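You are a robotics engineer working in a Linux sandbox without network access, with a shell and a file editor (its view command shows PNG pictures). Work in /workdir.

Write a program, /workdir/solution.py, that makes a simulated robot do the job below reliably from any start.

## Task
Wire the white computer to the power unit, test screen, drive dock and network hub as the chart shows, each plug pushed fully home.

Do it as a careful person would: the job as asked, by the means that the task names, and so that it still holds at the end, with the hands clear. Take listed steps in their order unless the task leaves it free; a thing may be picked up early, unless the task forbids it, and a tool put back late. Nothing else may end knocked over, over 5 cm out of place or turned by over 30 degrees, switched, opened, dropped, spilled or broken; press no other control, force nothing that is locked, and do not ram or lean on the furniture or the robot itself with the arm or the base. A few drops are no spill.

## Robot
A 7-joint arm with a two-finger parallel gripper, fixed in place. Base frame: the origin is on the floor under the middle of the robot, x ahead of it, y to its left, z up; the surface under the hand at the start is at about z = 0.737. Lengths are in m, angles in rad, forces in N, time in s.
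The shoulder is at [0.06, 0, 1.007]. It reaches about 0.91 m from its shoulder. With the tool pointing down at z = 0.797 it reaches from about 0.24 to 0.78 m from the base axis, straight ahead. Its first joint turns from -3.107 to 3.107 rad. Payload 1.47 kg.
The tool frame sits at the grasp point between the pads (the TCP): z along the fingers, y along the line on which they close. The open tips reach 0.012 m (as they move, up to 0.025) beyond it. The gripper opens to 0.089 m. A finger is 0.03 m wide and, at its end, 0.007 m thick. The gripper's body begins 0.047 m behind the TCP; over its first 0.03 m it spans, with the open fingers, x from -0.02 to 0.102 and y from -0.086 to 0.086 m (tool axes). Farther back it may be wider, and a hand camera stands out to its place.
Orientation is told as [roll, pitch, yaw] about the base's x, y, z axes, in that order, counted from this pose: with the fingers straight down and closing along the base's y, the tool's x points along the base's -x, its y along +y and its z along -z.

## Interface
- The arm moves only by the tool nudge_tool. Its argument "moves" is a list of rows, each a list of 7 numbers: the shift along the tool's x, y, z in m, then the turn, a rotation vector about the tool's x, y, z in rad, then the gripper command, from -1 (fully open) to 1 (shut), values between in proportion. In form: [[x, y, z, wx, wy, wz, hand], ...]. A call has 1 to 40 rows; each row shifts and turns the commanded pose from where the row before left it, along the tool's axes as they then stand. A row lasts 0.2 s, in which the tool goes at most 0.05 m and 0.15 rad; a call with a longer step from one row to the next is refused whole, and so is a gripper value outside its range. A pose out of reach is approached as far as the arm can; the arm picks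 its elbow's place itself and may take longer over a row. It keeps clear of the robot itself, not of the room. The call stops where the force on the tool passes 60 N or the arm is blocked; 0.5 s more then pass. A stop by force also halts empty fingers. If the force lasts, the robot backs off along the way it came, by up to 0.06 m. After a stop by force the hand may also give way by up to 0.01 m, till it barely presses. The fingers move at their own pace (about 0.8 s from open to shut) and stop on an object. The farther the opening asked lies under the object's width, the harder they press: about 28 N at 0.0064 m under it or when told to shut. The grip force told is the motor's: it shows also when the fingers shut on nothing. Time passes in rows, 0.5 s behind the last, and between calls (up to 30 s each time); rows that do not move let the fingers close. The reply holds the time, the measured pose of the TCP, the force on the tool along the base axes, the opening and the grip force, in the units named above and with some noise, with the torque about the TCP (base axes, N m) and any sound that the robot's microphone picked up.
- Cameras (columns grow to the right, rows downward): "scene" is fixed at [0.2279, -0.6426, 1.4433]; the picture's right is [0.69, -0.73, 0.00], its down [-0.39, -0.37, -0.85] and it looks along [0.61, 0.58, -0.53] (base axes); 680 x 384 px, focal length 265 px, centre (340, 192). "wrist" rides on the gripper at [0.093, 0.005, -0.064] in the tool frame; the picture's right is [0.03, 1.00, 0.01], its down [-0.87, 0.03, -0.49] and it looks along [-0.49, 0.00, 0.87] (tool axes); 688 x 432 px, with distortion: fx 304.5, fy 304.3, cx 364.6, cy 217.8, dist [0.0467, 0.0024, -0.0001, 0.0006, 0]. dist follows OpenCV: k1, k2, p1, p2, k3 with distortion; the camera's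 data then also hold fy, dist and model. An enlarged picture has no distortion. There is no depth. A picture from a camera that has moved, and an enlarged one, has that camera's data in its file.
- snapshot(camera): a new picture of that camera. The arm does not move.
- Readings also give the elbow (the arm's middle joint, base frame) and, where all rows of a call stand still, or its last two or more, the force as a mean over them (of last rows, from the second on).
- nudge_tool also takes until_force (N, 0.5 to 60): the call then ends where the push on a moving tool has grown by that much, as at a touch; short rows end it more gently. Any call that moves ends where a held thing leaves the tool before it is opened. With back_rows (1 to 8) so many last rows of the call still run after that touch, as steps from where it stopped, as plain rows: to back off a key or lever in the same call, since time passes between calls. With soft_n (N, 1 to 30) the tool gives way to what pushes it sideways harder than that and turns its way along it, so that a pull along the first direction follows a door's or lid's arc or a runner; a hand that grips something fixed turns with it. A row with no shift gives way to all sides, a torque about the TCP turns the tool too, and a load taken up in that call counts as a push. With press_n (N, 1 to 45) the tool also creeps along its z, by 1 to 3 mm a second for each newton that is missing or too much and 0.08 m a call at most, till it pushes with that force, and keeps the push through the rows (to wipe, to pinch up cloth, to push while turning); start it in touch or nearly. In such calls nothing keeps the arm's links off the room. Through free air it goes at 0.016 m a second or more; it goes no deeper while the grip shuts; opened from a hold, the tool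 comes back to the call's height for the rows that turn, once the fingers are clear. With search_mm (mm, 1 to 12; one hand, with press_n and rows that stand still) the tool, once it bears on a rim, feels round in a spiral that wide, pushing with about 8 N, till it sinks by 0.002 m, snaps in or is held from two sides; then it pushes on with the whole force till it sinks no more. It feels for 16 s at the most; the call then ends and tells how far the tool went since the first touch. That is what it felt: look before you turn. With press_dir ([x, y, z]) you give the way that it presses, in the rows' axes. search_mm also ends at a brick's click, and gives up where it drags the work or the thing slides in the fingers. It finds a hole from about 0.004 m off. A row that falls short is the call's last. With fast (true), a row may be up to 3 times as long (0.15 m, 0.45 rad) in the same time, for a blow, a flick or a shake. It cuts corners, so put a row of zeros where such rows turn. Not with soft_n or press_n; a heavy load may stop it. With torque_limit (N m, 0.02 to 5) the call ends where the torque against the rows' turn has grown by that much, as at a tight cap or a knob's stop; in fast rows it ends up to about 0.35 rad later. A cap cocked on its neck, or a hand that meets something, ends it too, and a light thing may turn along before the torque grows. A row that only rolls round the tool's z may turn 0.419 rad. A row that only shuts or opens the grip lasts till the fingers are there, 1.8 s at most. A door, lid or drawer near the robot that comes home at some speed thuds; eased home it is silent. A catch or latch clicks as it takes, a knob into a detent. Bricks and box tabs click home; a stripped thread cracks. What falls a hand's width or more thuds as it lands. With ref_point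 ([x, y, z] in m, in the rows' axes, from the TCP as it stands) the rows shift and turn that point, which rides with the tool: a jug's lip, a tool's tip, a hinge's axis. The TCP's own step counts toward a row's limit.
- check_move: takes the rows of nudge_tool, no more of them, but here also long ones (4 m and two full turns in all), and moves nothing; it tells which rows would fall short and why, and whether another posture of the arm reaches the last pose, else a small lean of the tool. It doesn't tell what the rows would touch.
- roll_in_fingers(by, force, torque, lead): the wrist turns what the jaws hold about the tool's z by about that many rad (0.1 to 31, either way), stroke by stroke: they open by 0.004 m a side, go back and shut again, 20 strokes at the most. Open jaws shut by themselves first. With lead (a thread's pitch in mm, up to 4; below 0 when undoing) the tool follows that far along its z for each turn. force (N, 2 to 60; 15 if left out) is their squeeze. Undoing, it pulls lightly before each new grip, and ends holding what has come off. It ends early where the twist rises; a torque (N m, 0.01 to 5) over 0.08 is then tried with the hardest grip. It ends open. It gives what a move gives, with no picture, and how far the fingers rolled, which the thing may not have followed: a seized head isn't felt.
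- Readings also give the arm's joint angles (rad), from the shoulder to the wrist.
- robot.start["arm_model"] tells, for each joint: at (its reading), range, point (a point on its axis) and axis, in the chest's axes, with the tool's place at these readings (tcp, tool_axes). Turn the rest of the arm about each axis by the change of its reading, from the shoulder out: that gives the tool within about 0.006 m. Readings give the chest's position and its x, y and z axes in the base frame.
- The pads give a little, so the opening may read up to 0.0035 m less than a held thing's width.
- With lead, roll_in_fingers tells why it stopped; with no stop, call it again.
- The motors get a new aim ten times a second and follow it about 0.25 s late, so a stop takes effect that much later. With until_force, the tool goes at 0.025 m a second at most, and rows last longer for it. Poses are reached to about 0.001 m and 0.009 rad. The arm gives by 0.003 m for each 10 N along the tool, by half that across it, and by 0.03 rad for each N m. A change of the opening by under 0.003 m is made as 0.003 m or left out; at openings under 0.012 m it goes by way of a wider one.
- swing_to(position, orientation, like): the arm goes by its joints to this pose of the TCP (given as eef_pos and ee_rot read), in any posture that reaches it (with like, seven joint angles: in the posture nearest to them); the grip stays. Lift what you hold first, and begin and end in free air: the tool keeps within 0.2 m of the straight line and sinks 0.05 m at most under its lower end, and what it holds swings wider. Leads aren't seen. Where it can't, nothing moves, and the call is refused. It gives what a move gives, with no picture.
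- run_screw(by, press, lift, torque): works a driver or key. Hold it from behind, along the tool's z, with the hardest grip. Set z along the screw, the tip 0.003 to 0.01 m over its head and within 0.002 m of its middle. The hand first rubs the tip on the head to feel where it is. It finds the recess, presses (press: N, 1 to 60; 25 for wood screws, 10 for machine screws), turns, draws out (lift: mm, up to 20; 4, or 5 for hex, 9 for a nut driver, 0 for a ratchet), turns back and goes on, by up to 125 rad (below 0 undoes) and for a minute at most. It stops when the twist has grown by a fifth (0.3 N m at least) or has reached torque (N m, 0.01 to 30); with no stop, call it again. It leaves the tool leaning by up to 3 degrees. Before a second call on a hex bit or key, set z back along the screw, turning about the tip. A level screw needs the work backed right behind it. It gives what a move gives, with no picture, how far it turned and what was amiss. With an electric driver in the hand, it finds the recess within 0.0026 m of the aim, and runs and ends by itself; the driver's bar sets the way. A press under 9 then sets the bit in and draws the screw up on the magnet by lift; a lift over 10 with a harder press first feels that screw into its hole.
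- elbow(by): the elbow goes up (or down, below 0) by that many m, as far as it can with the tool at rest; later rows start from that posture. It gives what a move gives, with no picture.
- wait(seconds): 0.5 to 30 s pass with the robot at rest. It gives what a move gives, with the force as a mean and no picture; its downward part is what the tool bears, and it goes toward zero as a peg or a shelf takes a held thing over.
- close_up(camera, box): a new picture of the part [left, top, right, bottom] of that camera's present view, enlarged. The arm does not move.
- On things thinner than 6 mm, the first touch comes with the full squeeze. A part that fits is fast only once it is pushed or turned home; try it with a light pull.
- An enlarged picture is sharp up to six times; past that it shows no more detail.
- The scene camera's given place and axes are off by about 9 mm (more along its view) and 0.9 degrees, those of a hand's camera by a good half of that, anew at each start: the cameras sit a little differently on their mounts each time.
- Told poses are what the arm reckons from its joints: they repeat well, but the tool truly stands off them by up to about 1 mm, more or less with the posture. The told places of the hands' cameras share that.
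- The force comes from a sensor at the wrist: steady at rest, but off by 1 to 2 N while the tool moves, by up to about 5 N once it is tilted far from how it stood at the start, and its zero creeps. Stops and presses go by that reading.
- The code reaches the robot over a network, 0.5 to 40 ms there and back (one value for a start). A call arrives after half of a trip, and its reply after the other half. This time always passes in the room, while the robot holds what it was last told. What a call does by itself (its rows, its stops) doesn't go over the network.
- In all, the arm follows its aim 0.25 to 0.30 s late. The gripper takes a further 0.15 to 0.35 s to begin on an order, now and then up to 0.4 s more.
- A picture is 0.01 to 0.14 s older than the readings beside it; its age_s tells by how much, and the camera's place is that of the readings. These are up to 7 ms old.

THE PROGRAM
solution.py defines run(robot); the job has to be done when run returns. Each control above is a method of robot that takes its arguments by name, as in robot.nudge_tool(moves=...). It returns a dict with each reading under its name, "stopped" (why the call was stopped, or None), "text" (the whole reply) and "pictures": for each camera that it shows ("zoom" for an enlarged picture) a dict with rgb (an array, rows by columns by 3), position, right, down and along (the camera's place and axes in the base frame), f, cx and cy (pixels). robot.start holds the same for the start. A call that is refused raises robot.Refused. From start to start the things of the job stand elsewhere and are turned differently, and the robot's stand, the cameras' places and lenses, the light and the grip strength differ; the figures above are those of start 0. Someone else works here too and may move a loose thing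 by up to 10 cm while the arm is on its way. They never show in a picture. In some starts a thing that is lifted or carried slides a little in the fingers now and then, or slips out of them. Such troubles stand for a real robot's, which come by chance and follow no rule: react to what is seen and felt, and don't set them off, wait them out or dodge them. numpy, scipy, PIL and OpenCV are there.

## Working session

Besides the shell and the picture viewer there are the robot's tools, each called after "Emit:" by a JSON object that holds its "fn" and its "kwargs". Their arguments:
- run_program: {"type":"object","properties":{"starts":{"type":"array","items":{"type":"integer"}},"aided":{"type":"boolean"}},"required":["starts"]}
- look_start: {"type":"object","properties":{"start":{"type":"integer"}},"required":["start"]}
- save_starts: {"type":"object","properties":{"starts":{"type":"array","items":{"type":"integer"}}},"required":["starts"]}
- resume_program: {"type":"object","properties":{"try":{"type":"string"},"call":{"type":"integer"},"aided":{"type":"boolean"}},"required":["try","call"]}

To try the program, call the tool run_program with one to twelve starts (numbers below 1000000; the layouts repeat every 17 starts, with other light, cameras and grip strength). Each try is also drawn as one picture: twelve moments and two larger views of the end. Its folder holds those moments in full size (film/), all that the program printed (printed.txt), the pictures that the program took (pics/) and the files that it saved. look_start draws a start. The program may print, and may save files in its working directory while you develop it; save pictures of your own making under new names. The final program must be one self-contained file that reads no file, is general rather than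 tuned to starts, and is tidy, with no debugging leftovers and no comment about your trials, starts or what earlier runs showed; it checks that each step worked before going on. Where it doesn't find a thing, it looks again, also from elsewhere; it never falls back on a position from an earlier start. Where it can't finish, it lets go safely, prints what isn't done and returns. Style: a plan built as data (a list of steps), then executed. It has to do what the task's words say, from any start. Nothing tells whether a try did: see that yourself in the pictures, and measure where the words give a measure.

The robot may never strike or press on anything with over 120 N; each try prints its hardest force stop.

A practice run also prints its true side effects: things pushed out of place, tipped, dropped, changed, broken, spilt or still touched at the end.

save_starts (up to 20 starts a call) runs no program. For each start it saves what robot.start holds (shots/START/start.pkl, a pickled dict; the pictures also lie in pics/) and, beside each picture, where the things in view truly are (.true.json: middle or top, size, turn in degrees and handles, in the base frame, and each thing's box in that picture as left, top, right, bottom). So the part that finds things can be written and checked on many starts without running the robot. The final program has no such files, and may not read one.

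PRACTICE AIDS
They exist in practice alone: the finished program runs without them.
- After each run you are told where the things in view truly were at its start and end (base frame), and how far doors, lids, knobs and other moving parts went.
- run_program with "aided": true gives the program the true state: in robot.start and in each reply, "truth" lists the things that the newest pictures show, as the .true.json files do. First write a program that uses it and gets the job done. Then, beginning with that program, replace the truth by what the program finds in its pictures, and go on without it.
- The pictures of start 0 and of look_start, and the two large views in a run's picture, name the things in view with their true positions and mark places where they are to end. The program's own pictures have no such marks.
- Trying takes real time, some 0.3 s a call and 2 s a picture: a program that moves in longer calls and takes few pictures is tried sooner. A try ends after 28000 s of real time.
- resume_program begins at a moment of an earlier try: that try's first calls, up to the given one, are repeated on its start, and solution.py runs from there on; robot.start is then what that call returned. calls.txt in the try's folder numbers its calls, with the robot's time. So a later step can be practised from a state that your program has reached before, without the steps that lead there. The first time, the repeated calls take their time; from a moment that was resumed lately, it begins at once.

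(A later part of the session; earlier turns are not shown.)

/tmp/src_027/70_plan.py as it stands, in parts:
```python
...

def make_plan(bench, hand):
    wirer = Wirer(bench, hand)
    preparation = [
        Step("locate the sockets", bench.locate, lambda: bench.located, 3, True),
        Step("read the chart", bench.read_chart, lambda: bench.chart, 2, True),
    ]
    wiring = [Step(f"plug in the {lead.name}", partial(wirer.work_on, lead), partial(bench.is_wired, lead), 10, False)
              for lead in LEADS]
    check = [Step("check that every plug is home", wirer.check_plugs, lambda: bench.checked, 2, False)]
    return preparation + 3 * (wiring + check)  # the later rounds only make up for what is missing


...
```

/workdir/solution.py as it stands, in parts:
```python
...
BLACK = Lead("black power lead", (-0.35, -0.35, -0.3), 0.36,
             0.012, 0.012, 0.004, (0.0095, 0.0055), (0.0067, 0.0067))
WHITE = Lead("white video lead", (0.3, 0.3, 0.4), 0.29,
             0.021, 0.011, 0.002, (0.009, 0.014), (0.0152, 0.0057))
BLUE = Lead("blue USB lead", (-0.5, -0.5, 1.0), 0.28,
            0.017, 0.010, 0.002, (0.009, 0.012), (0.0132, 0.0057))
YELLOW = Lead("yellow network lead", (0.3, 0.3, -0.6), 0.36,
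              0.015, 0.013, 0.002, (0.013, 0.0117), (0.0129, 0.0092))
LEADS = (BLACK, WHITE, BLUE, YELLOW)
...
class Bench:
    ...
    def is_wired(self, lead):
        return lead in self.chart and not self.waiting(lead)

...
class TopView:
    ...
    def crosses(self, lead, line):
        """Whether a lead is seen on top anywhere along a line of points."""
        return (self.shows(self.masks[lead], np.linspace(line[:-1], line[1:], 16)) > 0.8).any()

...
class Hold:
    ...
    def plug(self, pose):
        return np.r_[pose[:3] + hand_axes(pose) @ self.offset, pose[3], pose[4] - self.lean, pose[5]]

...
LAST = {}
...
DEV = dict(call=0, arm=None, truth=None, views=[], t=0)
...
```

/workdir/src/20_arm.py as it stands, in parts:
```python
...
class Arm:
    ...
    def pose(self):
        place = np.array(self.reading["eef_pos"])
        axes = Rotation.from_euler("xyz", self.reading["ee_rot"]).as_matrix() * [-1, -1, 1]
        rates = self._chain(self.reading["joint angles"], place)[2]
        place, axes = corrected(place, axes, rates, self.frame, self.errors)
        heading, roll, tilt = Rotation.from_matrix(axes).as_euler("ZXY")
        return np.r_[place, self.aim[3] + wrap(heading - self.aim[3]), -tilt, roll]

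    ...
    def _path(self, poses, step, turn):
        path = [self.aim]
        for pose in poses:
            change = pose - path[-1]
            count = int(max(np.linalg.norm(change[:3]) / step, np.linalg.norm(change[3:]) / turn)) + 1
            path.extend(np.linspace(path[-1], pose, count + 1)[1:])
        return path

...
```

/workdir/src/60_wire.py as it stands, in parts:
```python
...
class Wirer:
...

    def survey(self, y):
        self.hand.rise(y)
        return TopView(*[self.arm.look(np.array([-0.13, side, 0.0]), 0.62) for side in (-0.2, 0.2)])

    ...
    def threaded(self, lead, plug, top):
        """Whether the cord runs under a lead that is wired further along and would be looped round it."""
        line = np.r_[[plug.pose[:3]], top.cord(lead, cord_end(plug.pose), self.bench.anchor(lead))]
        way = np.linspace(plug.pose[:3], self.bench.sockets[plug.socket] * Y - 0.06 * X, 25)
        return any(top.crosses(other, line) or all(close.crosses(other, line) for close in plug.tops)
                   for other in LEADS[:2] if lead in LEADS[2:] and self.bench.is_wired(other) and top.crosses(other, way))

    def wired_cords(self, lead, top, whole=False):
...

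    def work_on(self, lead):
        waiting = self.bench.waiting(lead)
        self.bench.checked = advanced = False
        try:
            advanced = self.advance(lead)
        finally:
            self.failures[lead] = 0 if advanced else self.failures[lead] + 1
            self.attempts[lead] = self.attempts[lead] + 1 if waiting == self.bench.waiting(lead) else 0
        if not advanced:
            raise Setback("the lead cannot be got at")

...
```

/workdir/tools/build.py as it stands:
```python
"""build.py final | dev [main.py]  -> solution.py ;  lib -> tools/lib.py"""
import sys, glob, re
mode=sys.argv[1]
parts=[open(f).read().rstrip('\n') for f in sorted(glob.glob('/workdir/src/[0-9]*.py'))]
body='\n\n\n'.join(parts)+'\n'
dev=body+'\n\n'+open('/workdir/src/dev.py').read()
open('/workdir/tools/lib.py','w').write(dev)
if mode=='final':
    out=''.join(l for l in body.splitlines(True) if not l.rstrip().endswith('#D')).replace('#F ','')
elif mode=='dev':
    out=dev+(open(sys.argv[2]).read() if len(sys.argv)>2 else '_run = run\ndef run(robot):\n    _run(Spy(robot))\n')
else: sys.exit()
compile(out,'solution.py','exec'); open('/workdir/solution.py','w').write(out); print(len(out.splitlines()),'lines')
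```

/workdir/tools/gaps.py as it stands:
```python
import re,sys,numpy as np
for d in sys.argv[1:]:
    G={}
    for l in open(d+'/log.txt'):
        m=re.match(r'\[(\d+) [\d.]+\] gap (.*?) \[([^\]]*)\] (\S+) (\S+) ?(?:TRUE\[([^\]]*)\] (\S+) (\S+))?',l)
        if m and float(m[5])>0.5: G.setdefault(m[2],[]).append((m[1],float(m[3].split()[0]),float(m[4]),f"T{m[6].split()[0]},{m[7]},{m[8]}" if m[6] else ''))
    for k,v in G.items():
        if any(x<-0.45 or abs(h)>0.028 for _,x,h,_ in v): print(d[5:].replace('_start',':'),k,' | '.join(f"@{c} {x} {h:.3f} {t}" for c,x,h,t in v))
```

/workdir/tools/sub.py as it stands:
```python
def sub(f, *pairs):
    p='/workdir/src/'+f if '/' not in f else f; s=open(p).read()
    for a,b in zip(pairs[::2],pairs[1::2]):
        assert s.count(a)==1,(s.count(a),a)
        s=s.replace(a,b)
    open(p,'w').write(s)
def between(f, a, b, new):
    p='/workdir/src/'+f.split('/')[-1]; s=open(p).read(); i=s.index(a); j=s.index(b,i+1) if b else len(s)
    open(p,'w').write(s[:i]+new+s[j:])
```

```bash
cd /workdir && grep -h REFUSED runs/03[5-9]_*/log.txt runs/04*/log.txt | sed 's/^\[[^]]*\] *//' | cut -c1-150 | sed 's/[0-9.]\+/N/g' | sort | uniq -c | sort -rn | head; python3 tools/build.py final; cat > tools/lint.py <<'E'
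import ast,re,collections
src=open('/workdir/solution.py').read(); tree=ast.parse(src)
for i,l in enumerate(src.splitlines(),1):
    if len(l)>120: print('long',i,len(l),l.strip()[:50])
    if re.search(r'\b(log|LAST|DEV|versus)\b(?<!np\.log)',l.replace('np.log','')): print('dev',i,l)
loads=collections.Counter(); stores=set()
for n in ast.walk(tree):
    if isinstance(n,ast.Name): (loads.update([n.id]) if isinstance(n.ctx,ast.Load) else stores.add(n.id))
    elif isinstance(n,ast.Attribute): (loads.update([n.attr]) if isinstance(n.ctx,ast.Load) else stores.add(n.attr))
    elif isinstance(n,(ast.FunctionDef,ast.ClassDef)): stores.add(n.name)
    elif isinstance(n,ast.alias): stores.add(n.asname or n.name)
print('unused',[s for s in stores if not loads[s]])
for f in ast.walk(tree):
    if isinstance(f,ast.FunctionDef):
        L={n.id for n in ast.walk(f) if isinstance(n,ast.Name) and isinstance(n.ctx,ast.Load)}
        S={n.id for n in ast.walk(f) if isinstance(n,ast.Name) and isinstance(n.ctx,ast.Store)}|{a.arg for a in f.args.args}
        u=S-L-{'_','self'}
        if u: print(f.name,u)
        if f.end_lineno-f.lineno>38: print('big',f.name,f.end_lineno-f.lineno)
        if not ast.get_docstring(f) and f.end_lineno-f.lineno>7: print('nodoc',f.name)
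E
python3 tools/lint.py; grep -n '#' solution.py | sed 's/^\([0-9]*\):.*  # /\1 /' | cut -c1-110
```

```text
     12 REFUSED swing_to it found no way there; nothing moved
1439 lines
long 1131 122 for other in LEADS[:2] if lead in LEADS[2:] and se
unused ['__init__', '_']
big fit_plug 49
nodoc make_plan
nodoc run
nodoc __init__
nodoc _swing_through
big measure_sockets 41
nodoc __init__
big draw_out 41
nodoc work_on
21:# The equipment's own build. Where it stands is found anew in each run.
34 the lead that fits, and the place along the row
42 depth, right edge, left edge, colour against the bench's
47 low and high corners of where the hand must not go
48 the bench
49 the units
50 the screen's panel
51 the drive in the dock
52 things behind
53 next benches
58 lowest edge of the leaning fingers, tool axes
156 origin and turn in the base frame
157 shift and turn of the camera on its mount, offsets of the joints
253 a change too wide for one swing is made in several
363 the left and the right socket of each lead
502 cells of a top view that a cord fills at least, and that only a plug fills
606 the other plugs' shiny tips look white too
630 the way with the most cord
676 the edge between the bench and a lead of the opposite colour must not count
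727 a round plug's roll neither shows nor matters
735 its shadow seems to raise it
822 the fingers centre it
823 of the hand, when the plug is level
880 a plug's middle from its socket, when it is home
882 the first comes on top of what it takes to slide a plug in
891 poses that lead to where the held thing was taken up
933 a raised plug may stick in a socket
935 turning near the edge would swing the cord over it
1045 a brief jolt is no reason to give up
1064 back out of what holds the fingers
1067 they have slipped off
1072 a plug on the bench, where it goes, and the views around it
1081 for each lead, since the last thing that went well
1082 for each lead, since a plug of it last went in
1083 for each lead, how often it was taken in hand to keep it from falling
1358 one plug in its socket keeps a lead from falling
1375 work on the other end would push it over the edge
1413 the later rounds only make up for what is missing
```

```bash
cd /workdir && tools/py - <<'E'
from sub import *
sub('src/60_wire.py',
'''        return any(top.crosses(other, line) or all(close.crosses(other, line) for close in plug.tops)
                   for other in LEADS[:2] if lead in LEADS[2:] and self.bench.is_wired(other) and top.crosses(other, way))
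''',
'''        barriers = [other for other in (BLACK, WHITE) if self.bench.is_wired(other) and top.crosses(other, way)]
        return lead in (BLUE, YELLOW) and any(
            top.crosses(other, line) or all(close.crosses(other, line) for close in plug.tops) for other in barriers)
''',
'''    def work_on(self, lead):
''',
'''    def work_on(self, lead):
        """Takes one step with a lead and keeps count of the steps that led nowhere."""
''',
'''    def survey(self, y):
''',
'''    def survey(self, y):
        """Looks at the whole bench from high above a place along the row."""
''')
sub('src/70_plan.py',
'''def make_plan(bench, hand):
''',
'''def make_plan(bench, hand):
    """The job as a list of steps, each with the test that tells whether it is done."""
''')
E
python3 tools/build.py final; python3 tools/lint.py; sed -n 1398,1445p solution.py
```

```text
1443 lines
unused ['_', '__init__']
big fit_plug 49
nodoc run
nodoc __init__
nodoc _swing_through
big measure_sockets 41
nodoc __init__
big draw_out 41
            seat = self.bench.sockets[name] + SEAT
            self.hand.hover(np.array([-0.03, seat[1], 0.18]), seat)
            self.confirm(name)
        self.bench.checked = True


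Step = namedtuple("Step", "title action done tries vital")


def make_plan(bench, hand):
    """The job as a list of steps, each with the test that tells whether it is done."""
    wirer = Wirer(bench, hand)
    preparation = [
        Step("locate the sockets", bench.locate, lambda: bench.located, 3, True),
        Step("read the chart", bench.read_chart, lambda: bench.chart, 2, True),
    ]
    wiring = [Step(f"plug in the {lead.name}", partial(wirer.work_on, lead), partial(bench.is_wired, lead), 10, False)
              for lead in LEADS]
    check = [Step("check that every plug is home", wirer.check_plugs, lambda: bench.checked, 2, False)]
    return preparation + 3 * (wiring + check)  # the later rounds only make up for what is missing


def execute(step, hand):
    """Works at a step until it is seen to be done or its tries are used up."""
    for _ in range(step.tries):
        if step.done():
            break
        try:
            step.action()
        except (Setback, hand.arm.robot.Refused) as setback:
            print(f"{step.title}: {setback}")
            hand.set_down()
    return step.done()


def run(robot):
    bench = Bench(Arm(robot))
    hand = Hand(bench)
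    plan = make_plan(bench, hand)
    for step in plan:
        if not execute(step, hand) and step.vital:
            break
    if bench.located:
        hand.rise()
    missing = dict.fromkeys(step.title for step in plan if not step.done())
    print("Not done: " + "; ".join(missing) if missing else "All eight plugs are home.")
```

```bash
cd /workdir && tools/py - <<'E'
from sub import *
sub('src/20_arm.py',
'''            count = int(max(np.linalg.norm(change[:3]) / step, np.linalg.norm(change[3:]) / turn)) + 1
''',
'''            angle = np.linalg.norm(change[3:]) * np.sqrt(1 + max(abs(pose[5]), abs(path[-1][5])))  # at the most
            count = int(max(np.linalg.norm(change[:3]) / step, angle / turn)) + 1
''')
sub('src/70_plan.py',
'''        except (Setback, hand.arm.robot.Refused) as setback:
''',
'''        except (Setback, hand.arm.robot.Refused, ValueError) as setback:  # the last from a fit to a useless picture
''')
E
python3 tools/build.py final; python3 tools/lint.py | head -3; grep -n 'open(\|pickle\|truth\|import' solution.py
```

```text
1444 lines
unused ['__init__', '_']
big fit_plug 49
nodoc run
8:import itertools
9:from collections import Counter, namedtuple
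10:from functools import partial
12:import cv2
13:import numpy as np
14:from scipy import ndimage, sparse
15:from scipy.optimize import least_squares
16:from scipy.sparse.csgraph import dijkstra
17:from scipy.spatial.transform import Rotation
```

Emit:
{"fn": "run_program", "kwargs": {"starts": [10201,10202,10203,10204,10207,10208,10209,10210,10213,10214,10215,10216]}}

```text
start 10201: the program ran to its end; ended at 611 s after 438 calls; force stops 0; side effects: none; picture: runs/048_start10201/film.png
truly, at the start (base frame, m): black lead middle [0.402, 0.251, 0.739]; black plug middle [0.358, 0.44, 0.742], turned 3.0 degrees; black plug middle [0.454, 0.067, 0.742], turned -162.0 degrees; yellow lead middle [0.496, 0.18, 0.739]; yellow plug middle [0.471, 0.37, 0.742], turned 30.0 degrees; yellow plug middle [0.505, -0.017, 0.742], turned -174.0 degrees; white lead middle [0.535, 0.326, 0.74]; white plug middle [0.519, 0.487, 0.741], turned 22.0 degrees; white plug middle [0.526, 0.162, 0.742], turned 175.0 degrees; blue lead middle [0.546, 0.154, 0.739]; blue plug middle [0.51, 0.309, 0.741], turned 15.0 degrees; blue plug middle [0.574, -0.003, 0.741], turned -172.0 degrees; cream top shell middle [0.592, -0.306, 0.741], turned -111.0 degrees; blue circuit board middle [0.706, -0.184, 0.756], turned -119.0 degrees; rib rest middle [0.704, -0.187, 0.741], turned -119.0 degrees
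truly, at the end (base frame, m): black lead middle [0.437, 0.505, 0.755]; black plug middle [0.5, 0.625, 0.772], turned -77.0 degrees; black plug middle [0.551, 0.403, 0.771], turned -77.0 degrees; yellow lead middle [0.527, 0.108, 0.758]; yellow plug middle [0.594, 0.224, 0.772], turned -77.0 degrees; yellow plug middle [0.641, 0.017, 0.772], turned -78.0 degrees; white lead middle [0.465, 0.424, 0.763]; white plug middle [0.527, 0.508, 0.772], turned -77.0 degrees; white plug middle [0.56, 0.36, 0.773], turned -77.0 degrees; blue lead middle [0.517, 0.19, 0.759]; blue plug middle [0.582, 0.268, 0.772], turned -77.0 degrees; blue plug middle [0.612, 0.136, 0.772], turned -77.0 degrees
plug in the blue USB lead: the plug sat askew in the fingers
All eight plugs are home.

start 10202: the program ran to its end; ended at 579 s after 424 calls; force stops 0; side effects: none; picture: runs/048_start10202/film.png
truly, at the start (base frame, m): black lead middle [0.401, 0.326, 0.739]; black plug middle [0.378, 0.514, 0.741], turned -23.0 degrees; black plug middle [0.487, 0.153, 0.741], turned -136.0 degrees; yellow lead middle [0.385, 0.196, 0.739]; yellow plug middle [0.449, 0.375, 0.748], turned -31.0 degrees; yellow plug middle [0.362, 0.001, 0.742], turned 174.0 degrees; white lead middle [0.457, 0.501, 0.738]; white plug middle [0.478, 0.353, 0.741], turned -144.0 degrees; blue lead middle [0.536, 0.15, 0.738]; blue plug middle [0.553, 0.304, 0.74], turned -1.0 degrees; blue plug middle [0.459, 0.029, 0.74], turned 122.0 degrees
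truly, at the end (base frame, m): black lead middle [0.514, 0.457, 0.751]; black plug middle [0.604, 0.572, 0.771], turned -92.0 degrees; black plug middle [0.597, 0.344, 0.771], turned -92.0 degrees; yellow lead middle [0.498, 0.062, 0.757]; yellow plug middle [0.593, 0.16, 0.771], turned -92.0 degrees; yellow plug middle [0.586, -0.053, 0.771], turned -92.0 degrees; white lead middle [0.518, 0.391, 0.759]; white plug middle [0.6, 0.452, 0.771], turned -92.0 degrees; white plug middle [0.595, 0.3, 0.771], turned -92.0 degrees; blue lead middle [0.51, 0.149, 0.759]; blue plug middle [0.592, 0.206, 0.771], turned -92.0 degrees; blue plug middle [0.588, 0.07, 0.771], turned -92.0 degrees
All eight plugs are home.

start 10203: the program ran to its end; ended at 1499 s after 952 calls; force stops 0; side effects: none; picture: runs/048_start10203/film.png
truly, at the start (base frame, m): black lead middle [0.551, 0.273, 0.739]; black plug middle [0.464, 0.442, 0.742], turned 54.0 degrees; black plug middle [0.552, 0.083, 0.742], turned 162.0 degrees; yellow lead middle [0.503, 0.178, 0.739]; yellow plug middle [0.463, 0.361, 0.742], turned 31.0 degrees; yellow plug middle [0.436, 0.012, 0.742], turned 136.0 degrees; white lead middle [0.514, 0.426, 0.74]; white plug middle [0.496, 0.587, 0.741], turned 10.0 degrees; white plug middle [0.523, 0.264, 0.742], turned 176.0 degrees; blue lead middle [0.611, 0.143, 0.739]; blue plug middle [0.586, 0.299, 0.741], turned 12.0 degrees; blue plug middle [0.604, -0.014, 0.741], turned 169.0 degrees
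truly, at the end (base frame, m): black lead middle [0.556, 0.441, 0.751]; black plug middle [0.647, 0.559, 0.772], turned -93.0 degrees; black plug middle [0.635, 0.331, 0.772], turned -93.0 degrees; yellow lead middle [0.531, 0.052, 0.754]; yellow plug middle [0.627, 0.147, 0.772], turned -93.0 degrees; yellow plug middle [0.616, -0.065, 0.772], turned -94.0 degrees; white lead middle [0.56, 0.382, 0.757]; white plug middle [0.641, 0.439, 0.772], turned -93.0 degrees; white plug middle [0.632, 0.288, 0.771], turned -93.0 degrees; blue lead middle [0.546, 0.138, 0.756]; blue plug middle [0.628, 0.193, 0.772], turned -93.0 degrees; blue plug middle [0.62, 0.058, 0.772], turned -93.0 degrees
All eight plugs are home.

start 10204: the program ran to its end; ended at 606 s after 423 calls; force stops 0; side effects: none; picture: runs/048_start10204/film.png
truly, at the start (base frame, m): black lead middle [0.338, 0.306, 0.731]; black plug middle [0.416, 0.442, 0.737], turned -79.0 degrees; black plug middle [0.368, 0.117, 0.737], turned -162.0 degrees; yellow lead middle [0.331, -0.035, 0.728]; yellow plug middle [0.411, 0.121, 0.738], turned -50.0 degrees; yellow plug middle [0.381, -0.206, 0.738], turned -130.0 degrees; white lead middle [0.441, 0.153, 0.734]; white plug middle [0.421, 0.315, 0.737], turned 12.0 degrees; white plug middle [0.447, -0.011, 0.737], turned 180.0 degrees; blue lead middle [0.526, 0.084, 0.734]; blue plug middle [0.514, 0.239, 0.736], turned 21.0 degrees; blue plug middle [0.522, -0.07, 0.736], turned 155.0 degrees; cream top shell middle [0.46, -0.386, 0.736], turned -146.0 degrees; blue circuit board middle [0.618, -0.368, 0.751], turned -41.0 degrees; rib rest middle [0.62, -0.37, 0.736], turned -41.0 degrees
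truly, at the end (base frame, m): black lead middle [0.511, 0.346, 0.749]; black plug middle [0.602, 0.454, 0.767], turned -91.0 degrees; black plug middle [0.6, 0.226, 0.767], turned -91.0 degrees; yellow lead middle [0.508, -0.055, 0.751]; yellow plug middle [0.6, 0.042, 0.767], turned -91.0 degrees; yellow plug middle [0.597, -0.171, 0.767], turned -91.0 degrees; white lead middle [0.518, 0.266, 0.756]; white plug middle [0.601, 0.334, 0.767], turned -91.0 degrees; white plug middle [0.599, 0.182, 0.767], turned -91.0 degrees; blue lead middle [0.517, 0.023, 0.753]; blue plug middle [0.598, 0.088, 0.768], turned -90.0 degrees; blue plug middle [0.597, -0.048, 0.767], turned -91.0 degrees
All eight plugs are home.

start 10207: the program ran to its end; ended at 1820 s after 1147 calls; force stops 2, the hardest at 64 N; side effects: none; picture: runs/048_start10207/film.png
truly, at the start (base frame, m): black lead middle [0.463, 0.375, 0.75]; black plug middle [0.453, 0.181, 0.753], turned 168.0 degrees; yellow lead middle [0.556, 0.205, 0.752]; yellow plug middle [0.623, 0.384, 0.753], turned -5.0 degrees; yellow plug middle [0.432, 0.06, 0.753], turned 142.0 degrees; white lead middle [0.549, 0.33, 0.75]; white plug middle [0.494, 0.485, 0.752], turned 20.0 degrees; white plug middle [0.606, 0.176, 0.752], turned -160.0 degrees; blue lead middle [0.593, 0.136, 0.75]; blue plug middle [0.586, 0.295, 0.753], turned -2.0 degrees; blue plug middle [0.611, -0.022, 0.752], turned -173.0 degrees
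truly, at the end (base frame, m): black lead middle [0.534, 0.424, 0.764]; black plug middle [0.613, 0.54, 0.782], turned -84.0 degrees; black plug middle [0.634, 0.314, 0.783], turned -85.0 degrees; yellow lead middle [0.569, 0.025, 0.769]; yellow plug middle [0.651, 0.13, 0.783], turned -85.0 degrees; yellow plug middle [0.67, -0.082, 0.783], turned -85.0 degrees; white lead middle [0.521, 0.328, 0.759]; white plug middle [0.623, 0.422, 0.783], turned -88.0 degrees; white plug middle [0.499, 0.18, 0.757], turned -155.0 degrees; blue lead middle [0.57, 0.107, 0.771]; blue plug middle [0.645, 0.176, 0.783], turned -85.0 degrees; blue plug middle [0.657, 0.041, 0.783], turned -85.0 degrees
plug in the white video lead: the plug is not home
plug in the white video lead: the plug sat askew in the fingers
plug in the white video lead: the plug did not go in
Not done: plug in the white video lead

start 10208: the program ran to its end; ended at 694 s after 484 calls; force stops 0; side effects: none; picture: runs/048_start10208/film.png
truly, at the start (base frame, m): black lead middle [0.521, 0.289, 0.75]; black plug middle [0.581, 0.445, 0.753], turned -54.0 degrees; black plug middle [0.515, 0.099, 0.753], turned 171.0 degrees; yellow lead middle [0.356, 0.239, 0.746]; yellow plug middle [0.427, 0.392, 0.754], turned -61.0 degrees; yellow plug middle [0.392, 0.054, 0.754], turned -155.0 degrees; white lead middle [0.474, 0.395, 0.75]; white plug middle [0.529, 0.532, 0.753], turned -40.0 degrees; white plug middle [0.514, 0.244, 0.753], turned -151.0 degrees; blue lead middle [0.584, 0.082, 0.75]; blue plug middle [0.589, 0.241, 0.752], turned 1.0 degrees; blue plug middle [0.559, -0.075, 0.752], turned 167.0 degrees
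truly, at the end (base frame, m): black lead middle [0.551, 0.457, 0.768]; black plug middle [0.647, 0.555, 0.783], turned -94.0 degrees; black plug middle [0.629, 0.328, 0.784], turned -95.0 degrees; yellow lead middle [0.517, 0.05, 0.769]; yellow plug middle [0.617, 0.144, 0.783], turned -94.0 degrees; yellow plug middle [0.6, -0.068, 0.783], turned -95.0 degrees; white lead middle [0.55, 0.373, 0.774]; white plug middle [0.637, 0.435, 0.783], turned -95.0 degrees; white plug middle [0.626, 0.284, 0.783], turned -94.0 degrees; blue lead middle [0.533, 0.135, 0.771]; blue plug middle [0.618, 0.19, 0.783], turned -94.0 degrees; blue plug middle [0.608, 0.055, 0.783], turned -94.0 degrees
All eight plugs are home.

start 10209: the program ran to its end; ended at 617 s after 447 calls; force stops 0; side effects: none; picture: runs/048_start10209/film.png
truly, at the start (base frame, m): black lead middle [0.463, 0.205, 0.747]; black plug middle [0.507, 0.393, 0.748], turned -24.0 degrees; black plug middle [0.47, 0.007, 0.748], turned -175.0 degrees; yellow lead middle [0.451, 0.018, 0.745]; yellow plug middle [0.515, 0.197, 0.749], turned -5.0 degrees; yellow plug middle [0.412, -0.174, 0.749], turned 174.0 degrees; white lead middle [0.573, 0.241, 0.745]; white plug middle [0.56, 0.402, 0.748], turned 5.0 degrees; white plug middle [0.54, 0.095, 0.748], turned 143.0 degrees; blue lead middle [0.592, -0.005, 0.745]; blue plug middle [0.642, 0.135, 0.747], turned 3.0 degrees; blue plug middle [0.48, -0.099, 0.747], turned 125.0 degrees
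truly, at the end (base frame, m): black lead middle [0.603, 0.328, 0.762]; black plug middle [0.717, 0.413, 0.778], turned -104.0 degrees; black plug middle [0.662, 0.192, 0.779], turned -104.0 degrees; yellow lead middle [0.509, -0.059, 0.762]; yellow plug middle [0.62, 0.013, 0.778], turned -104.0 degrees; yellow plug middle [0.568, -0.194, 0.778], turned -104.0 degrees; white lead middle [0.592, 0.25, 0.767]; white plug middle [0.688, 0.296, 0.778], turned -104.0 degrees; white plug middle [0.651, 0.149, 0.778], turned -104.0 degrees; blue lead middle [0.541, 0.025, 0.765]; blue plug middle [0.629, 0.058, 0.779], turned -105.0 degrees; blue plug middle [0.596, -0.074, 0.778], turned -104.0 degrees
All eight plugs are home.

start 10210: the program ran to its end; ended at 644 s after 444 calls; force stops 0; side effects: none; picture: runs/048_start10210/film.png
truly, at the start (base frame, m): black lead middle [0.422, 0.417, 0.736]; black plug middle [0.369, 0.606, 0.739], turned 16.0 degrees; black plug middle [0.41, 0.231, 0.739], turned 158.0 degrees; yellow lead middle [0.489, 0.259, 0.736]; yellow plug middle [0.592, 0.409, 0.739], turned -59.0 degrees; yellow plug middle [0.427, 0.075, 0.739], turned 159.0 degrees; white lead middle [0.47, 0.379, 0.736]; white plug middle [0.483, 0.544, 0.738], turned 0.0 degrees; white plug middle [0.462, 0.214, 0.738], turned -179.0 degrees; blue lead middle [0.496, 0.107, 0.736]; blue plug middle [0.565, 0.247, 0.738], turned -23.0 degrees; blue plug middle [0.506, -0.021, 0.738], turned -123.0 degrees
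truly, at the end (base frame, m): black lead middle [0.508, 0.496, 0.75]; black plug middle [0.6, 0.602, 0.768], turned -91.0 degrees; black plug middle [0.594, 0.375, 0.769], turned -92.0 degrees; yellow lead middle [0.496, 0.093, 0.754]; yellow plug middle [0.591, 0.191, 0.769], turned -92.0 degrees; yellow plug middle [0.585, -0.022, 0.769], turned -92.0 degrees; white lead middle [0.512, 0.415, 0.757]; white plug middle [0.597, 0.483, 0.768], turned -91.0 degrees; white plug middle [0.593, 0.331, 0.769], turned -92.0 degrees; blue lead middle [0.51, 0.178, 0.757]; blue plug middle [0.59, 0.237, 0.769], turned -92.0 degrees; blue plug middle [0.586, 0.101, 0.769], turned -91.0 degrees
plug in the blue USB lead: the lead was caught or lost on the way
All eight plugs are home.

start 10213: the program ran to its end; ended at 609 s after 436 calls; force stops 0; side effects: none; picture: runs/048_start10213/film.png
truly, at the start (base frame, m): black lead middle [0.418, 0.291, 0.747]; black plug middle [0.329, 0.469, 0.747], turned 30.0 degrees; black plug middle [0.468, 0.102, 0.747], turned -174.0 degrees; yellow lead middle [0.476, 0.212, 0.745]; yellow plug middle [0.431, 0.397, 0.748], turned -8.0 degrees; yellow plug middle [0.522, 0.024, 0.748], turned -173.0 degrees; white lead middle [0.383, 0.402, 0.744]; white plug middle [0.376, 0.566, 0.747], turned 3.0 degrees; white plug middle [0.39, 0.237, 0.747], turned -177.0 degrees; blue lead middle [0.489, 0.082, 0.746]; blue plug middle [0.528, 0.237, 0.747], turned -12.0 degrees; blue plug middle [0.464, -0.075, 0.746], turned -178.0 degrees
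truly, at the end (base frame, m): black lead middle [0.428, 0.466, 0.761]; black plug middle [0.51, 0.581, 0.777], turned -86.0 degrees; black plug middle [0.527, 0.354, 0.778], turned -86.0 degrees; yellow lead middle [0.458, 0.059, 0.762]; yellow plug middle [0.542, 0.17, 0.777], turned -86.0 degrees; yellow plug middle [0.558, -0.042, 0.777], turned -86.0 degrees; white lead middle [0.441, 0.386, 0.768]; white plug middle [0.519, 0.461, 0.777], turned -86.0 degrees; white plug middle [0.53, 0.31, 0.778], turned -86.0 degrees; blue lead middle [0.461, 0.15, 0.765]; blue plug middle [0.537, 0.216, 0.777], turned -86.0 degrees; blue plug middle [0.547, 0.08, 0.777], turned -86.0 degrees
All eight plugs are home.

start 10214: the program ran to its end; ended at 535 s after 383 calls; force stops 0; side effects: none; picture: runs/048_start10214/film.png
truly, at the start (base frame, m): black lead middle [0.254, 0.382, 0.749]; black plug middle [0.185, 0.565, 0.752], turned 10.0 degrees; black plug middle [0.269, 0.191, 0.752], turned 175.0 degrees; yellow lead middle [0.457, 0.207, 0.75]; yellow plug middle [0.349, 0.368, 0.752], turned 40.0 degrees; yellow plug middle [0.49, 0.027, 0.752], turned 165.0 degrees; white lead middle [0.363, 0.401, 0.749]; white plug middle [0.356, 0.562, 0.751], turned 9.0 degrees; white plug middle [0.311, 0.254, 0.751], turned 152.0 degrees; blue lead middle [0.439, 0.278, 0.748]; blue plug middle [0.428, 0.435, 0.751], turned 16.0 degrees; blue plug middle [0.434, 0.126, 0.751], turned -174.0 degrees
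truly, at the end (base frame, m): black lead middle [0.331, 0.539, 0.763]; black plug middle [0.391, 0.669, 0.781], turned -76.0 degrees; black plug middle [0.447, 0.449, 0.782], turned -76.0 degrees; yellow lead middle [0.433, 0.154, 0.763]; yellow plug middle [0.495, 0.271, 0.782], turned -76.0 degrees; yellow plug middle [0.547, 0.064, 0.782], turned -76.0 degrees; white lead middle [0.36, 0.465, 0.763]; white plug middle [0.42, 0.553, 0.782], turned -76.0 degrees; white plug middle [0.458, 0.406, 0.781], turned -75.0 degrees; blue lead middle [0.42, 0.24, 0.767]; blue plug middle [0.481, 0.315, 0.781], turned -75.0 degrees; blue plug middle [0.515, 0.183, 0.781], turned -75.0 degrees
All eight plugs are home.

start 10215: the program ran to its end; ended at 582 s after 428 calls; force stops 0; side effects: none; picture: runs/048_start10215/film.png
truly, at the start (base frame, m): black lead middle [0.494, 0.223, 0.747]; black plug middle [0.531, 0.396, 0.75], turned -43.0 degrees; black plug middle [0.507, 0.031, 0.75], turned 172.0 degrees; yellow lead middle [0.422, -0.002, 0.747]; yellow plug middle [0.463, 0.186, 0.75], turned -17.0 degrees; yellow plug middle [0.469, -0.176, 0.75], turned -128.0 degrees; white lead middle [0.581, 0.141, 0.747]; white plug middle [0.563, 0.304, 0.749], turned 16.0 degrees; white plug middle [0.596, -0.023, 0.749], turned -171.0 degrees; blue lead middle [0.56, -0.026, 0.747]; blue plug middle [0.563, 0.134, 0.749], turned -1.0 degrees; blue plug middle [0.557, -0.185, 0.749], turned 179.0 degrees
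truly, at the end (base frame, m): black lead middle [0.556, 0.347, 0.762]; black plug middle [0.646, 0.456, 0.78], turned -90.0 degrees; black plug middle [0.646, 0.228, 0.78], turned -90.0 degrees; yellow lead middle [0.556, -0.055, 0.765]; yellow plug middle [0.647, 0.044, 0.78], turned -90.0 degrees; yellow plug middle [0.647, -0.169, 0.78], turned -90.0 degrees; white lead middle [0.565, 0.265, 0.762]; white plug middle [0.646, 0.336, 0.78], turned -90.0 degrees; white plug middle [0.645, 0.183, 0.779], turned -90.0 degrees; blue lead middle [0.564, 0.028, 0.766]; blue plug middle [0.645, 0.09, 0.779], turned -90.0 degrees; blue plug middle [0.645, -0.046, 0.779], turned -91.0 degrees
All eight plugs are home.

start 10216: the program ran to its end; ended at 600 s after 435 calls; force stops 0; side effects: none; picture: runs/048_start10216/film.png
truly, at the start (base frame, m): black lead middle [0.417, 0.364, 0.74]; black plug middle [0.279, 0.494, 0.741], turned 59.0 degrees; black plug middle [0.44, 0.192, 0.742], turned 158.0 degrees; yellow lead middle [0.455, 0.197, 0.739]; yellow plug middle [0.497, 0.376, 0.742], turned -13.0 degrees; yellow plug middle [0.436, 0.005, 0.742], turned 175.0 degrees; white lead middle [0.503, 0.391, 0.738]; white plug middle [0.48, 0.553, 0.741], turned 11.0 degrees; white plug middle [0.488, 0.232, 0.741], turned 164.0 degrees; blue lead middle [0.576, 0.141, 0.738]; blue plug middle [0.562, 0.299, 0.74], turned 2.0 degrees; blue plug middle [0.602, -0.016, 0.74], turned -170.0 degrees; cream top shell middle [0.621, -0.176, 0.74], turned -133.0 degrees
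truly, at the end (base frame, m): black lead middle [0.42, 0.5, 0.757]; black plug middle [0.479, 0.628, 0.771], turned -74.0 degrees; black plug middle [0.538, 0.408, 0.771], turned -75.0 degrees; yellow lead middle [0.526, 0.118, 0.759]; yellow plug middle [0.587, 0.231, 0.772], turned -75.0 degrees; yellow plug middle [0.642, 0.026, 0.771], turned -75.0 degrees; white lead middle [0.449, 0.426, 0.758]; white plug middle [0.51, 0.513, 0.771], turned -75.0 degrees; white plug middle [0.549, 0.366, 0.771], turned -75.0 degrees; blue lead middle [0.511, 0.195, 0.758]; blue plug middle [0.573, 0.275, 0.771], turned -75.0 degrees; blue plug middle [0.608, 0.144, 0.771], turned -75.0 degrees
All eight plugs are home.
```

```bash
cd /workdir && cp solution.py final_v1.py && python3 tools/build.py dev; head -c 600 runs/048_start10207/calls.txt; grep -n -i 'force on\|passed\|snap' runs/048_start10207/calls.txt | head -20 | cut -c1-200
```

```text
1547 lines
1 4.2 s nudge_tool
2 6.1 s swing_to
3 7.6 s nudge_tool
4 7.6 s snapshot
5 10.2 s swing_to
6 11.2 s nudge_tool
7 11.2 s snapshot
8 12.4 s close_up
9 14.0 s nudge_tool
10 14.1 s close_up
11 16.4 s nudge_tool
12 16.4 s close_up
13 18.8 s nudge_tool
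14 18.8 s close_up
15 21.0 s nudge_tool
16 21.0 s close_up
17 22.8 s nudge_tool
18 22.8 s close_up
19 25.0 s nudge_tool
20 25.0 s close_up
21 27.6 s nudge_tool
22 27.6 s close_up
23 31.3 s nudge_tool
24 31.3 s close_up
25 33.4 s nudge_tool
26 36.5 s swing_to
27 37.4 s nudge_tool
28 37.4 s close_up
29 37.5 s close_up
30 41.1 s nudge_tool
31 41.1 s close4:4 7.6 s snapshot
7:7 11.2 s snapshot
```

Emit:
{"fn": "run_program", "kwargs": {"starts": [10207,10203]}}

```text
start 10207: the program ran to its end; ended at 589 s after 427 calls; force stops 0; side effects: none; picture: runs/049_start10207/film.png
truly, at the start (base frame, m): black lead middle [0.463, 0.375, 0.75]; black plug middle [0.453, 0.181, 0.753], turned 168.0 degrees; yellow lead middle [0.556, 0.205, 0.752]; yellow plug middle [0.623, 0.384, 0.753], turned -5.0 degrees; yellow plug middle [0.432, 0.06, 0.753], turned 142.0 degrees; white lead middle [0.549, 0.33, 0.75]; white plug middle [0.494, 0.485, 0.752], turned 20.0 degrees; white plug middle [0.606, 0.176, 0.752], turned -160.0 degrees; blue lead middle [0.593, 0.136, 0.75]; blue plug middle [0.586, 0.295, 0.753], turned -2.0 degrees; blue plug middle [0.611, -0.022, 0.752], turned -173.0 degrees
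truly, at the end (base frame, m): black lead middle [0.535, 0.425, 0.764]; black plug middle [0.614, 0.541, 0.783], turned -85.0 degrees; black plug middle [0.634, 0.314, 0.783], turned -85.0 degrees; yellow lead middle [0.569, 0.026, 0.769]; yellow plug middle [0.652, 0.13, 0.783], turned -85.0 degrees; yellow plug middle [0.67, -0.082, 0.783], turned -85.0 degrees; white lead middle [0.55, 0.342, 0.766]; white plug middle [0.624, 0.421, 0.783], turned -84.0 degrees; white plug middle [0.637, 0.27, 0.783], turned -85.0 degrees; blue lead middle [0.571, 0.109, 0.771]; blue plug middle [0.645, 0.176, 0.783], turned -85.0 degrees; blue plug middle [0.657, 0.041, 0.783], turned -85.0 degrees
All eight plugs are home.

start 10203: the program ran to its end; ended at 1380 s after 895 calls; force stops 0; side effects: none; picture: runs/049_start10203/film.png
truly, at the start (base frame, m): black lead middle [0.551, 0.273, 0.739]; black plug middle [0.464, 0.442, 0.742], turned 54.0 degrees; black plug middle [0.552, 0.083, 0.742], turned 162.0 degrees; yellow lead middle [0.503, 0.178, 0.739]; yellow plug middle [0.463, 0.361, 0.742], turned 31.0 degrees; yellow plug middle [0.436, 0.012, 0.742], turned 136.0 degrees; white lead middle [0.514, 0.426, 0.74]; white plug middle [0.496, 0.587, 0.741], turned 10.0 degrees; white plug middle [0.523, 0.264, 0.742], turned 176.0 degrees; blue lead middle [0.611, 0.143, 0.739]; blue plug middle [0.586, 0.299, 0.741], turned 12.0 degrees; blue plug middle [0.604, -0.014, 0.741], turned 169.0 degrees
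truly, at the end (base frame, m): black lead middle [0.556, 0.441, 0.75]; black plug middle [0.647, 0.558, 0.771], turned -91.0 degrees; black plug middle [0.635, 0.331, 0.771], turned -92.0 degrees; yellow lead middle [0.53, 0.05, 0.754]; yellow plug middle [0.627, 0.147, 0.772], turned -93.0 degrees; yellow plug middle [0.615, -0.064, 0.771], turned -95.0 degrees; white lead middle [0.561, 0.382, 0.755]; white plug middle [0.641, 0.439, 0.772], turned -93.0 degrees; white plug middle [0.632, 0.288, 0.77], turned -93.0 degrees; blue lead middle [0.543, 0.136, 0.763]; blue plug middle [0.628, 0.194, 0.772], turned -93.0 degrees; blue plug middle [0.62, 0.057, 0.772], turned -92.0 degrees
All eight plugs are home.
```

```bash
cd /workdir && python3 tools/summ.py runs/049_* | sed -e 's/\[[^]]*\]//g; s/  */ /g; s/049_start//' | cut -c1-1800; python3 tools/gaps.py runs/049_*; ls runs/048_start10207/pics | grep png | sed 's/_.*//' | sort -n | tr '\n' ' '; cat tools/mont.py tools/lg
```

```text
10203: @61 no grasp; @63 rake bla ; @82 high ; ok; @129 high ; ok; @183 STOP carry:row 3: the held thing left the tool; the command; @183 !!white the lead was caught or lost on the way; ok; @240 high ; @261 rim 2.7; @273 stuck 2.7; @275 width .0207; @287 STOP lay_out:row 6: force; @289 laid out ; @289 !!white the plug did not go in 18N/13; @348 pressed .0006; ok(32N/18); @360 no grasp; @364 covered; @366 slide blu ; @385 no grasp; @389 covered; @391 slide blu ; @410 no grasp; @414 covered; @416 slide blu ; @435 no grasp; @439 covered; @441 slide blu ; @459 no grasp; @463 covered; @465 slide blu ; @484 no grasp; @488 covered; @490 slide blu ; @509 no grasp; @513 covered; @515 slide blu ; @533 no grasp; @537 covered; @539 slide blu ; @557 no grasp; @561 covered; @563 slide blu ; @581 no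 grasp; @585 covered; @587 slide blu ; @657 pressed .0006; ok(50N/24); ok; @728 no grasp; @732 covered; @734 slide blu ; @753 no grasp; @757 covered; @759 rake blu ; @761 STOP rake:row 28: force; @762 STOP rake:row 13: force; @763 STOP rake:row 4: force; @764 STOP rake:row 5: force; @777 high ; ok; @817 covered; @818 drag blu 2 ; ok
10207: ok; ok; @125 covered; @130 high ; ok; @174 high ; ok; ok; @262 covered; @263 drag blu 4 ; ok; ok; ok
049:10203 power 19 V @113 0.3 -0.001  | @707 0.5 0.033  | @872 0.4 0.032 
049:10203 computer VIDEO @332 -0.6 -0.001  | @349 -0.9 0.001  | @713 -0.4 -0.000  | @878 -0.2 -0.001 
049:10203 hub B @637 -0.6 0.000  | @658 -0.7 0.027  | @717 -0.4 0.007  | @886 -0.4 -0.041 
000 000 005 009 010 012 015 017 019 022 024 026 029 034 035 037 040 044 047 058 084 090 091 093 096 100 103 114 137 144 145 148 150 152 154 157 159 162 166 176 191 194 200 201 203 206 208 210 212 214 229 230 232 235 237 239 241 243 245 248 261 262 264 266 268 271 274 288 289 291 293 297 300 309 335 341 342 344 346 348 351 354 357 364 376 386 397 406 436 437 439 441 443 445 457 458 460 462 464 466 478 479 481 483 485 487 498 499 501 503 505 507 522 523 525 527 529 531 535 538 547 565 571 572 574 576 579 582 592 609 615 616 618 620 622 625 628 631 640 659 665 666 668 670 672 674 677 680 690 708 716 718 735 737 739 741 743 745 751 752 754 757 759 761 771 772 774 776 778 780 795 796 798 800 802 804 817 818 820 822 825 827 838 839 841 843 845 847 861 862 864 866 868 870 884 885 887 889 891 893 905 906 908 910 912 914 927 928 942 943 945 947 949 951 966 968 970 972 974 976 978 984 985 987 989 991 993 1007 1008 1010 1012 1014 1016 1031 1032 1034 1036 1038 1040 1055 1056 1058 1060 1062 1065 1079 1080 1082 1084 1086 1088 1098 1099 1101 1103 1105 1107 1119 1120 1122 1124 1126 1128 1138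 1139 1141 1143 1145 1147 1162 1163 1165 1167 1169 1171 1183 1184 1198 1200 1202 1204 1206 1208 1211 import sys, cv2, numpy as np, os
def mont(ims, cols, out, names=None, w=None):
    if w: ims=[cv2.resize(i,(w,int(i.shape[0]*w/i.shape[1])),interpolation=cv2.INTER_AREA) for i in ims]
    H=max(i.shape[0] for i in ims); W=max(i.shape[1] for i in ims)
    rows=(len(ims)+cols-1)//cols
    g=np.zeros((rows*H,cols*W,3),np.uint8)
    for k,i in enumerate(ims):
        if i.ndim==2: i=cv2.cvtColor(i,cv2.COLOR_GRAY2BGR)
        i=np.ascontiguousarray(i)
        if names: cv2.putText(i,str(names[k]),(4,i.shape[0]-6),0,0.5,(0,255,255),1)
        g[k//cols*H:k//cols*H+i.shape[0],k%cols*W:k%cols*W+i.shape[1]]=i
    cv2.imwrite(out,g)
if __name__=='__main__':
    cols=int(sys.argv[1]); w=int(sys.argv[2]); fs=sys.argv[3:]
    mont([cv2.imread(f) for f in fs],cols,'/workdir/view/m.png',[f.split('/')[1][-8:]+' '+os.path.basename(f)[:-4] if f.count('/')>1 else f for f in fs],w or None)
#!/bin/bash
# lg RUN FROM TO [grep -v pattern]
awk -v a=$2 -v b=$3 '{c=substr($1,2)+0; if(c>=a&&c<=b)print}' $1/log.txt | grep -v "${4:- mv }" | sed -E 's/ +/ /g; s/\[ /[/g; s/ \]/]/g; s/([[ -])0\./\1./g; s/^\[([0-9]+) [0-9.]+\]/\1/; s/ None$//; s/array//g' | cut -c1-${W:-170}
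```

```bash
cd /workdir && tools/py tools/mont.py 5 260 $(for n in 145 162 166 176 191 194 201 203 206 230 262 289 297 300 309 335 342 344 346 351 354 357 364 376 386 397 406 437 458 479; do ls runs/048_start10207/pics/${n}_*.png; done)
```

```text
(no output)
```

View /workdir/view/m.png

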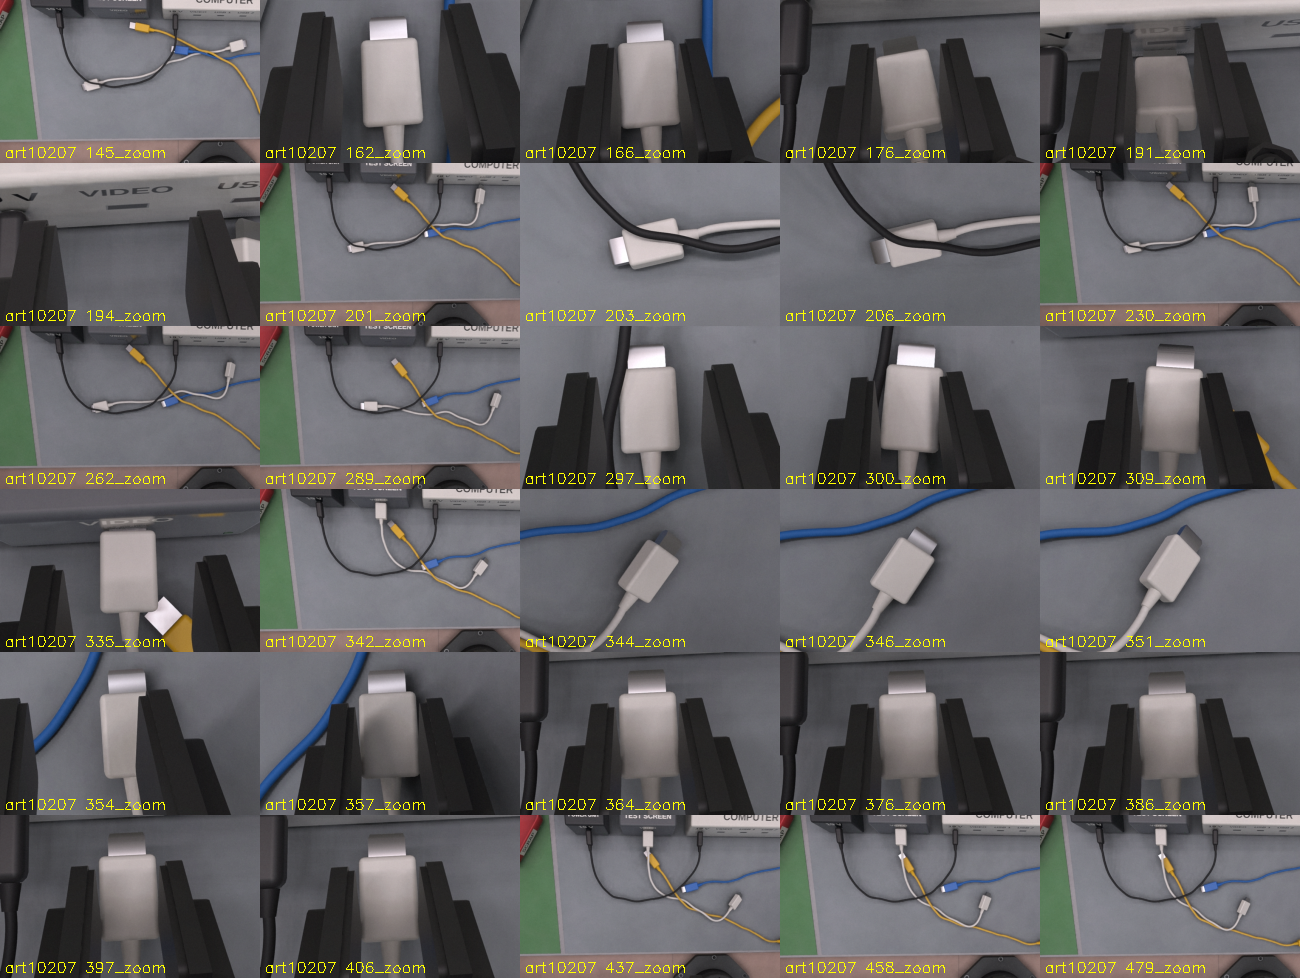

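```bash
cd /workdir && tools/py tools/mont.py 6 215 $(for n in 439 441 460 462 481 483 501 503 525 527 535 538 547 565 574 576 579 582 592 609 616 739 741 774 798 820 841 864 887 908 1010 1200; do ls runs/048_start10207/pics/${n}_*.png; done); cat tools/resume.py; grep -h ' regard' runs/03[5-9]_*/log.txt runs/04*/log.txt | sed 's/TRUE.*//' | awk '{print int($NF*10)}' | sort -n | uniq -c | tr '\n' ' '
```

```text
"""resume.py RUN CALL [python statement] : dev build that goes on from a survey's first picture (CALL)"""
import sys,pickle,os,base64
run,call=sys.argv[1],int(sys.argv[2])
vs=pickle.load(open(run+'/views.pkl','rb')); d=[v for v in vs if v['call']==call][0]
st=pickle.load(open('/workdir/shots/15/start.pkl','rb'))
state={k:d[k] for k in ('frame','errors','mount','sockets','plugged','aim','opening')}; state['lens']=vs[0]['picture']; state['model']=st['arm_model']
open('/tmp/main.py','w').write(f'''
import base64
S=pickle.loads(base64.b64decode({base64.b64encode(pickle.dumps(state))!r}))
def run(robot):
    {sys.argv[3] if len(sys.argv)>3 else 'pass'}
    robot=Spy(robot); st=dict(robot.nudge_tool(moves=[[0]*6+[1-2*S['opening']/FULL_OPENING]])); st['arm_model']=robot.start.get('arm_model',S['model'])
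    st['pictures']=robot.snapshot(camera='wrist')['pictures']; robot.start=st
    DEV['views'].append(dict(by='start',call=0))
    arm=Arm(robot); arm.frame,arm.errors,arm.mount,arm.aim,arm.opening=[S[k] for k in ('frame','errors','mount','aim','opening')]
    bench=Bench(arm); bench.sockets,bench.plugged,bench.located=S['sockets'],S['plugged'],True
    bench.chart={{BLACK:['power 19 V','computer 19 V'],WHITE:['screen VIDEO','computer VIDEO'],BLUE:['computer USB 2','dock USB'],YELLOW:['computer NET','hub B']}}
    hand=Hand(bench)
    plan=make_plan(bench,hand); wirer=plan[2].action.func.__self__
    {sys.argv[4] if len(sys.argv)>4 else 'pass'}
    for step in plan[:6]: execute(step._replace(tries=DEV.get('tries',5)),hand)
    Wirer(bench,hand).survey(0.0); print(len(bench.plugged),'plugged')
''')
os.system('python3 /workdir/tools/build.py dev /tmp/main.py')
      1 3       3 4      13 5      39 6     123 7     157 8     270 9     205 10 
```

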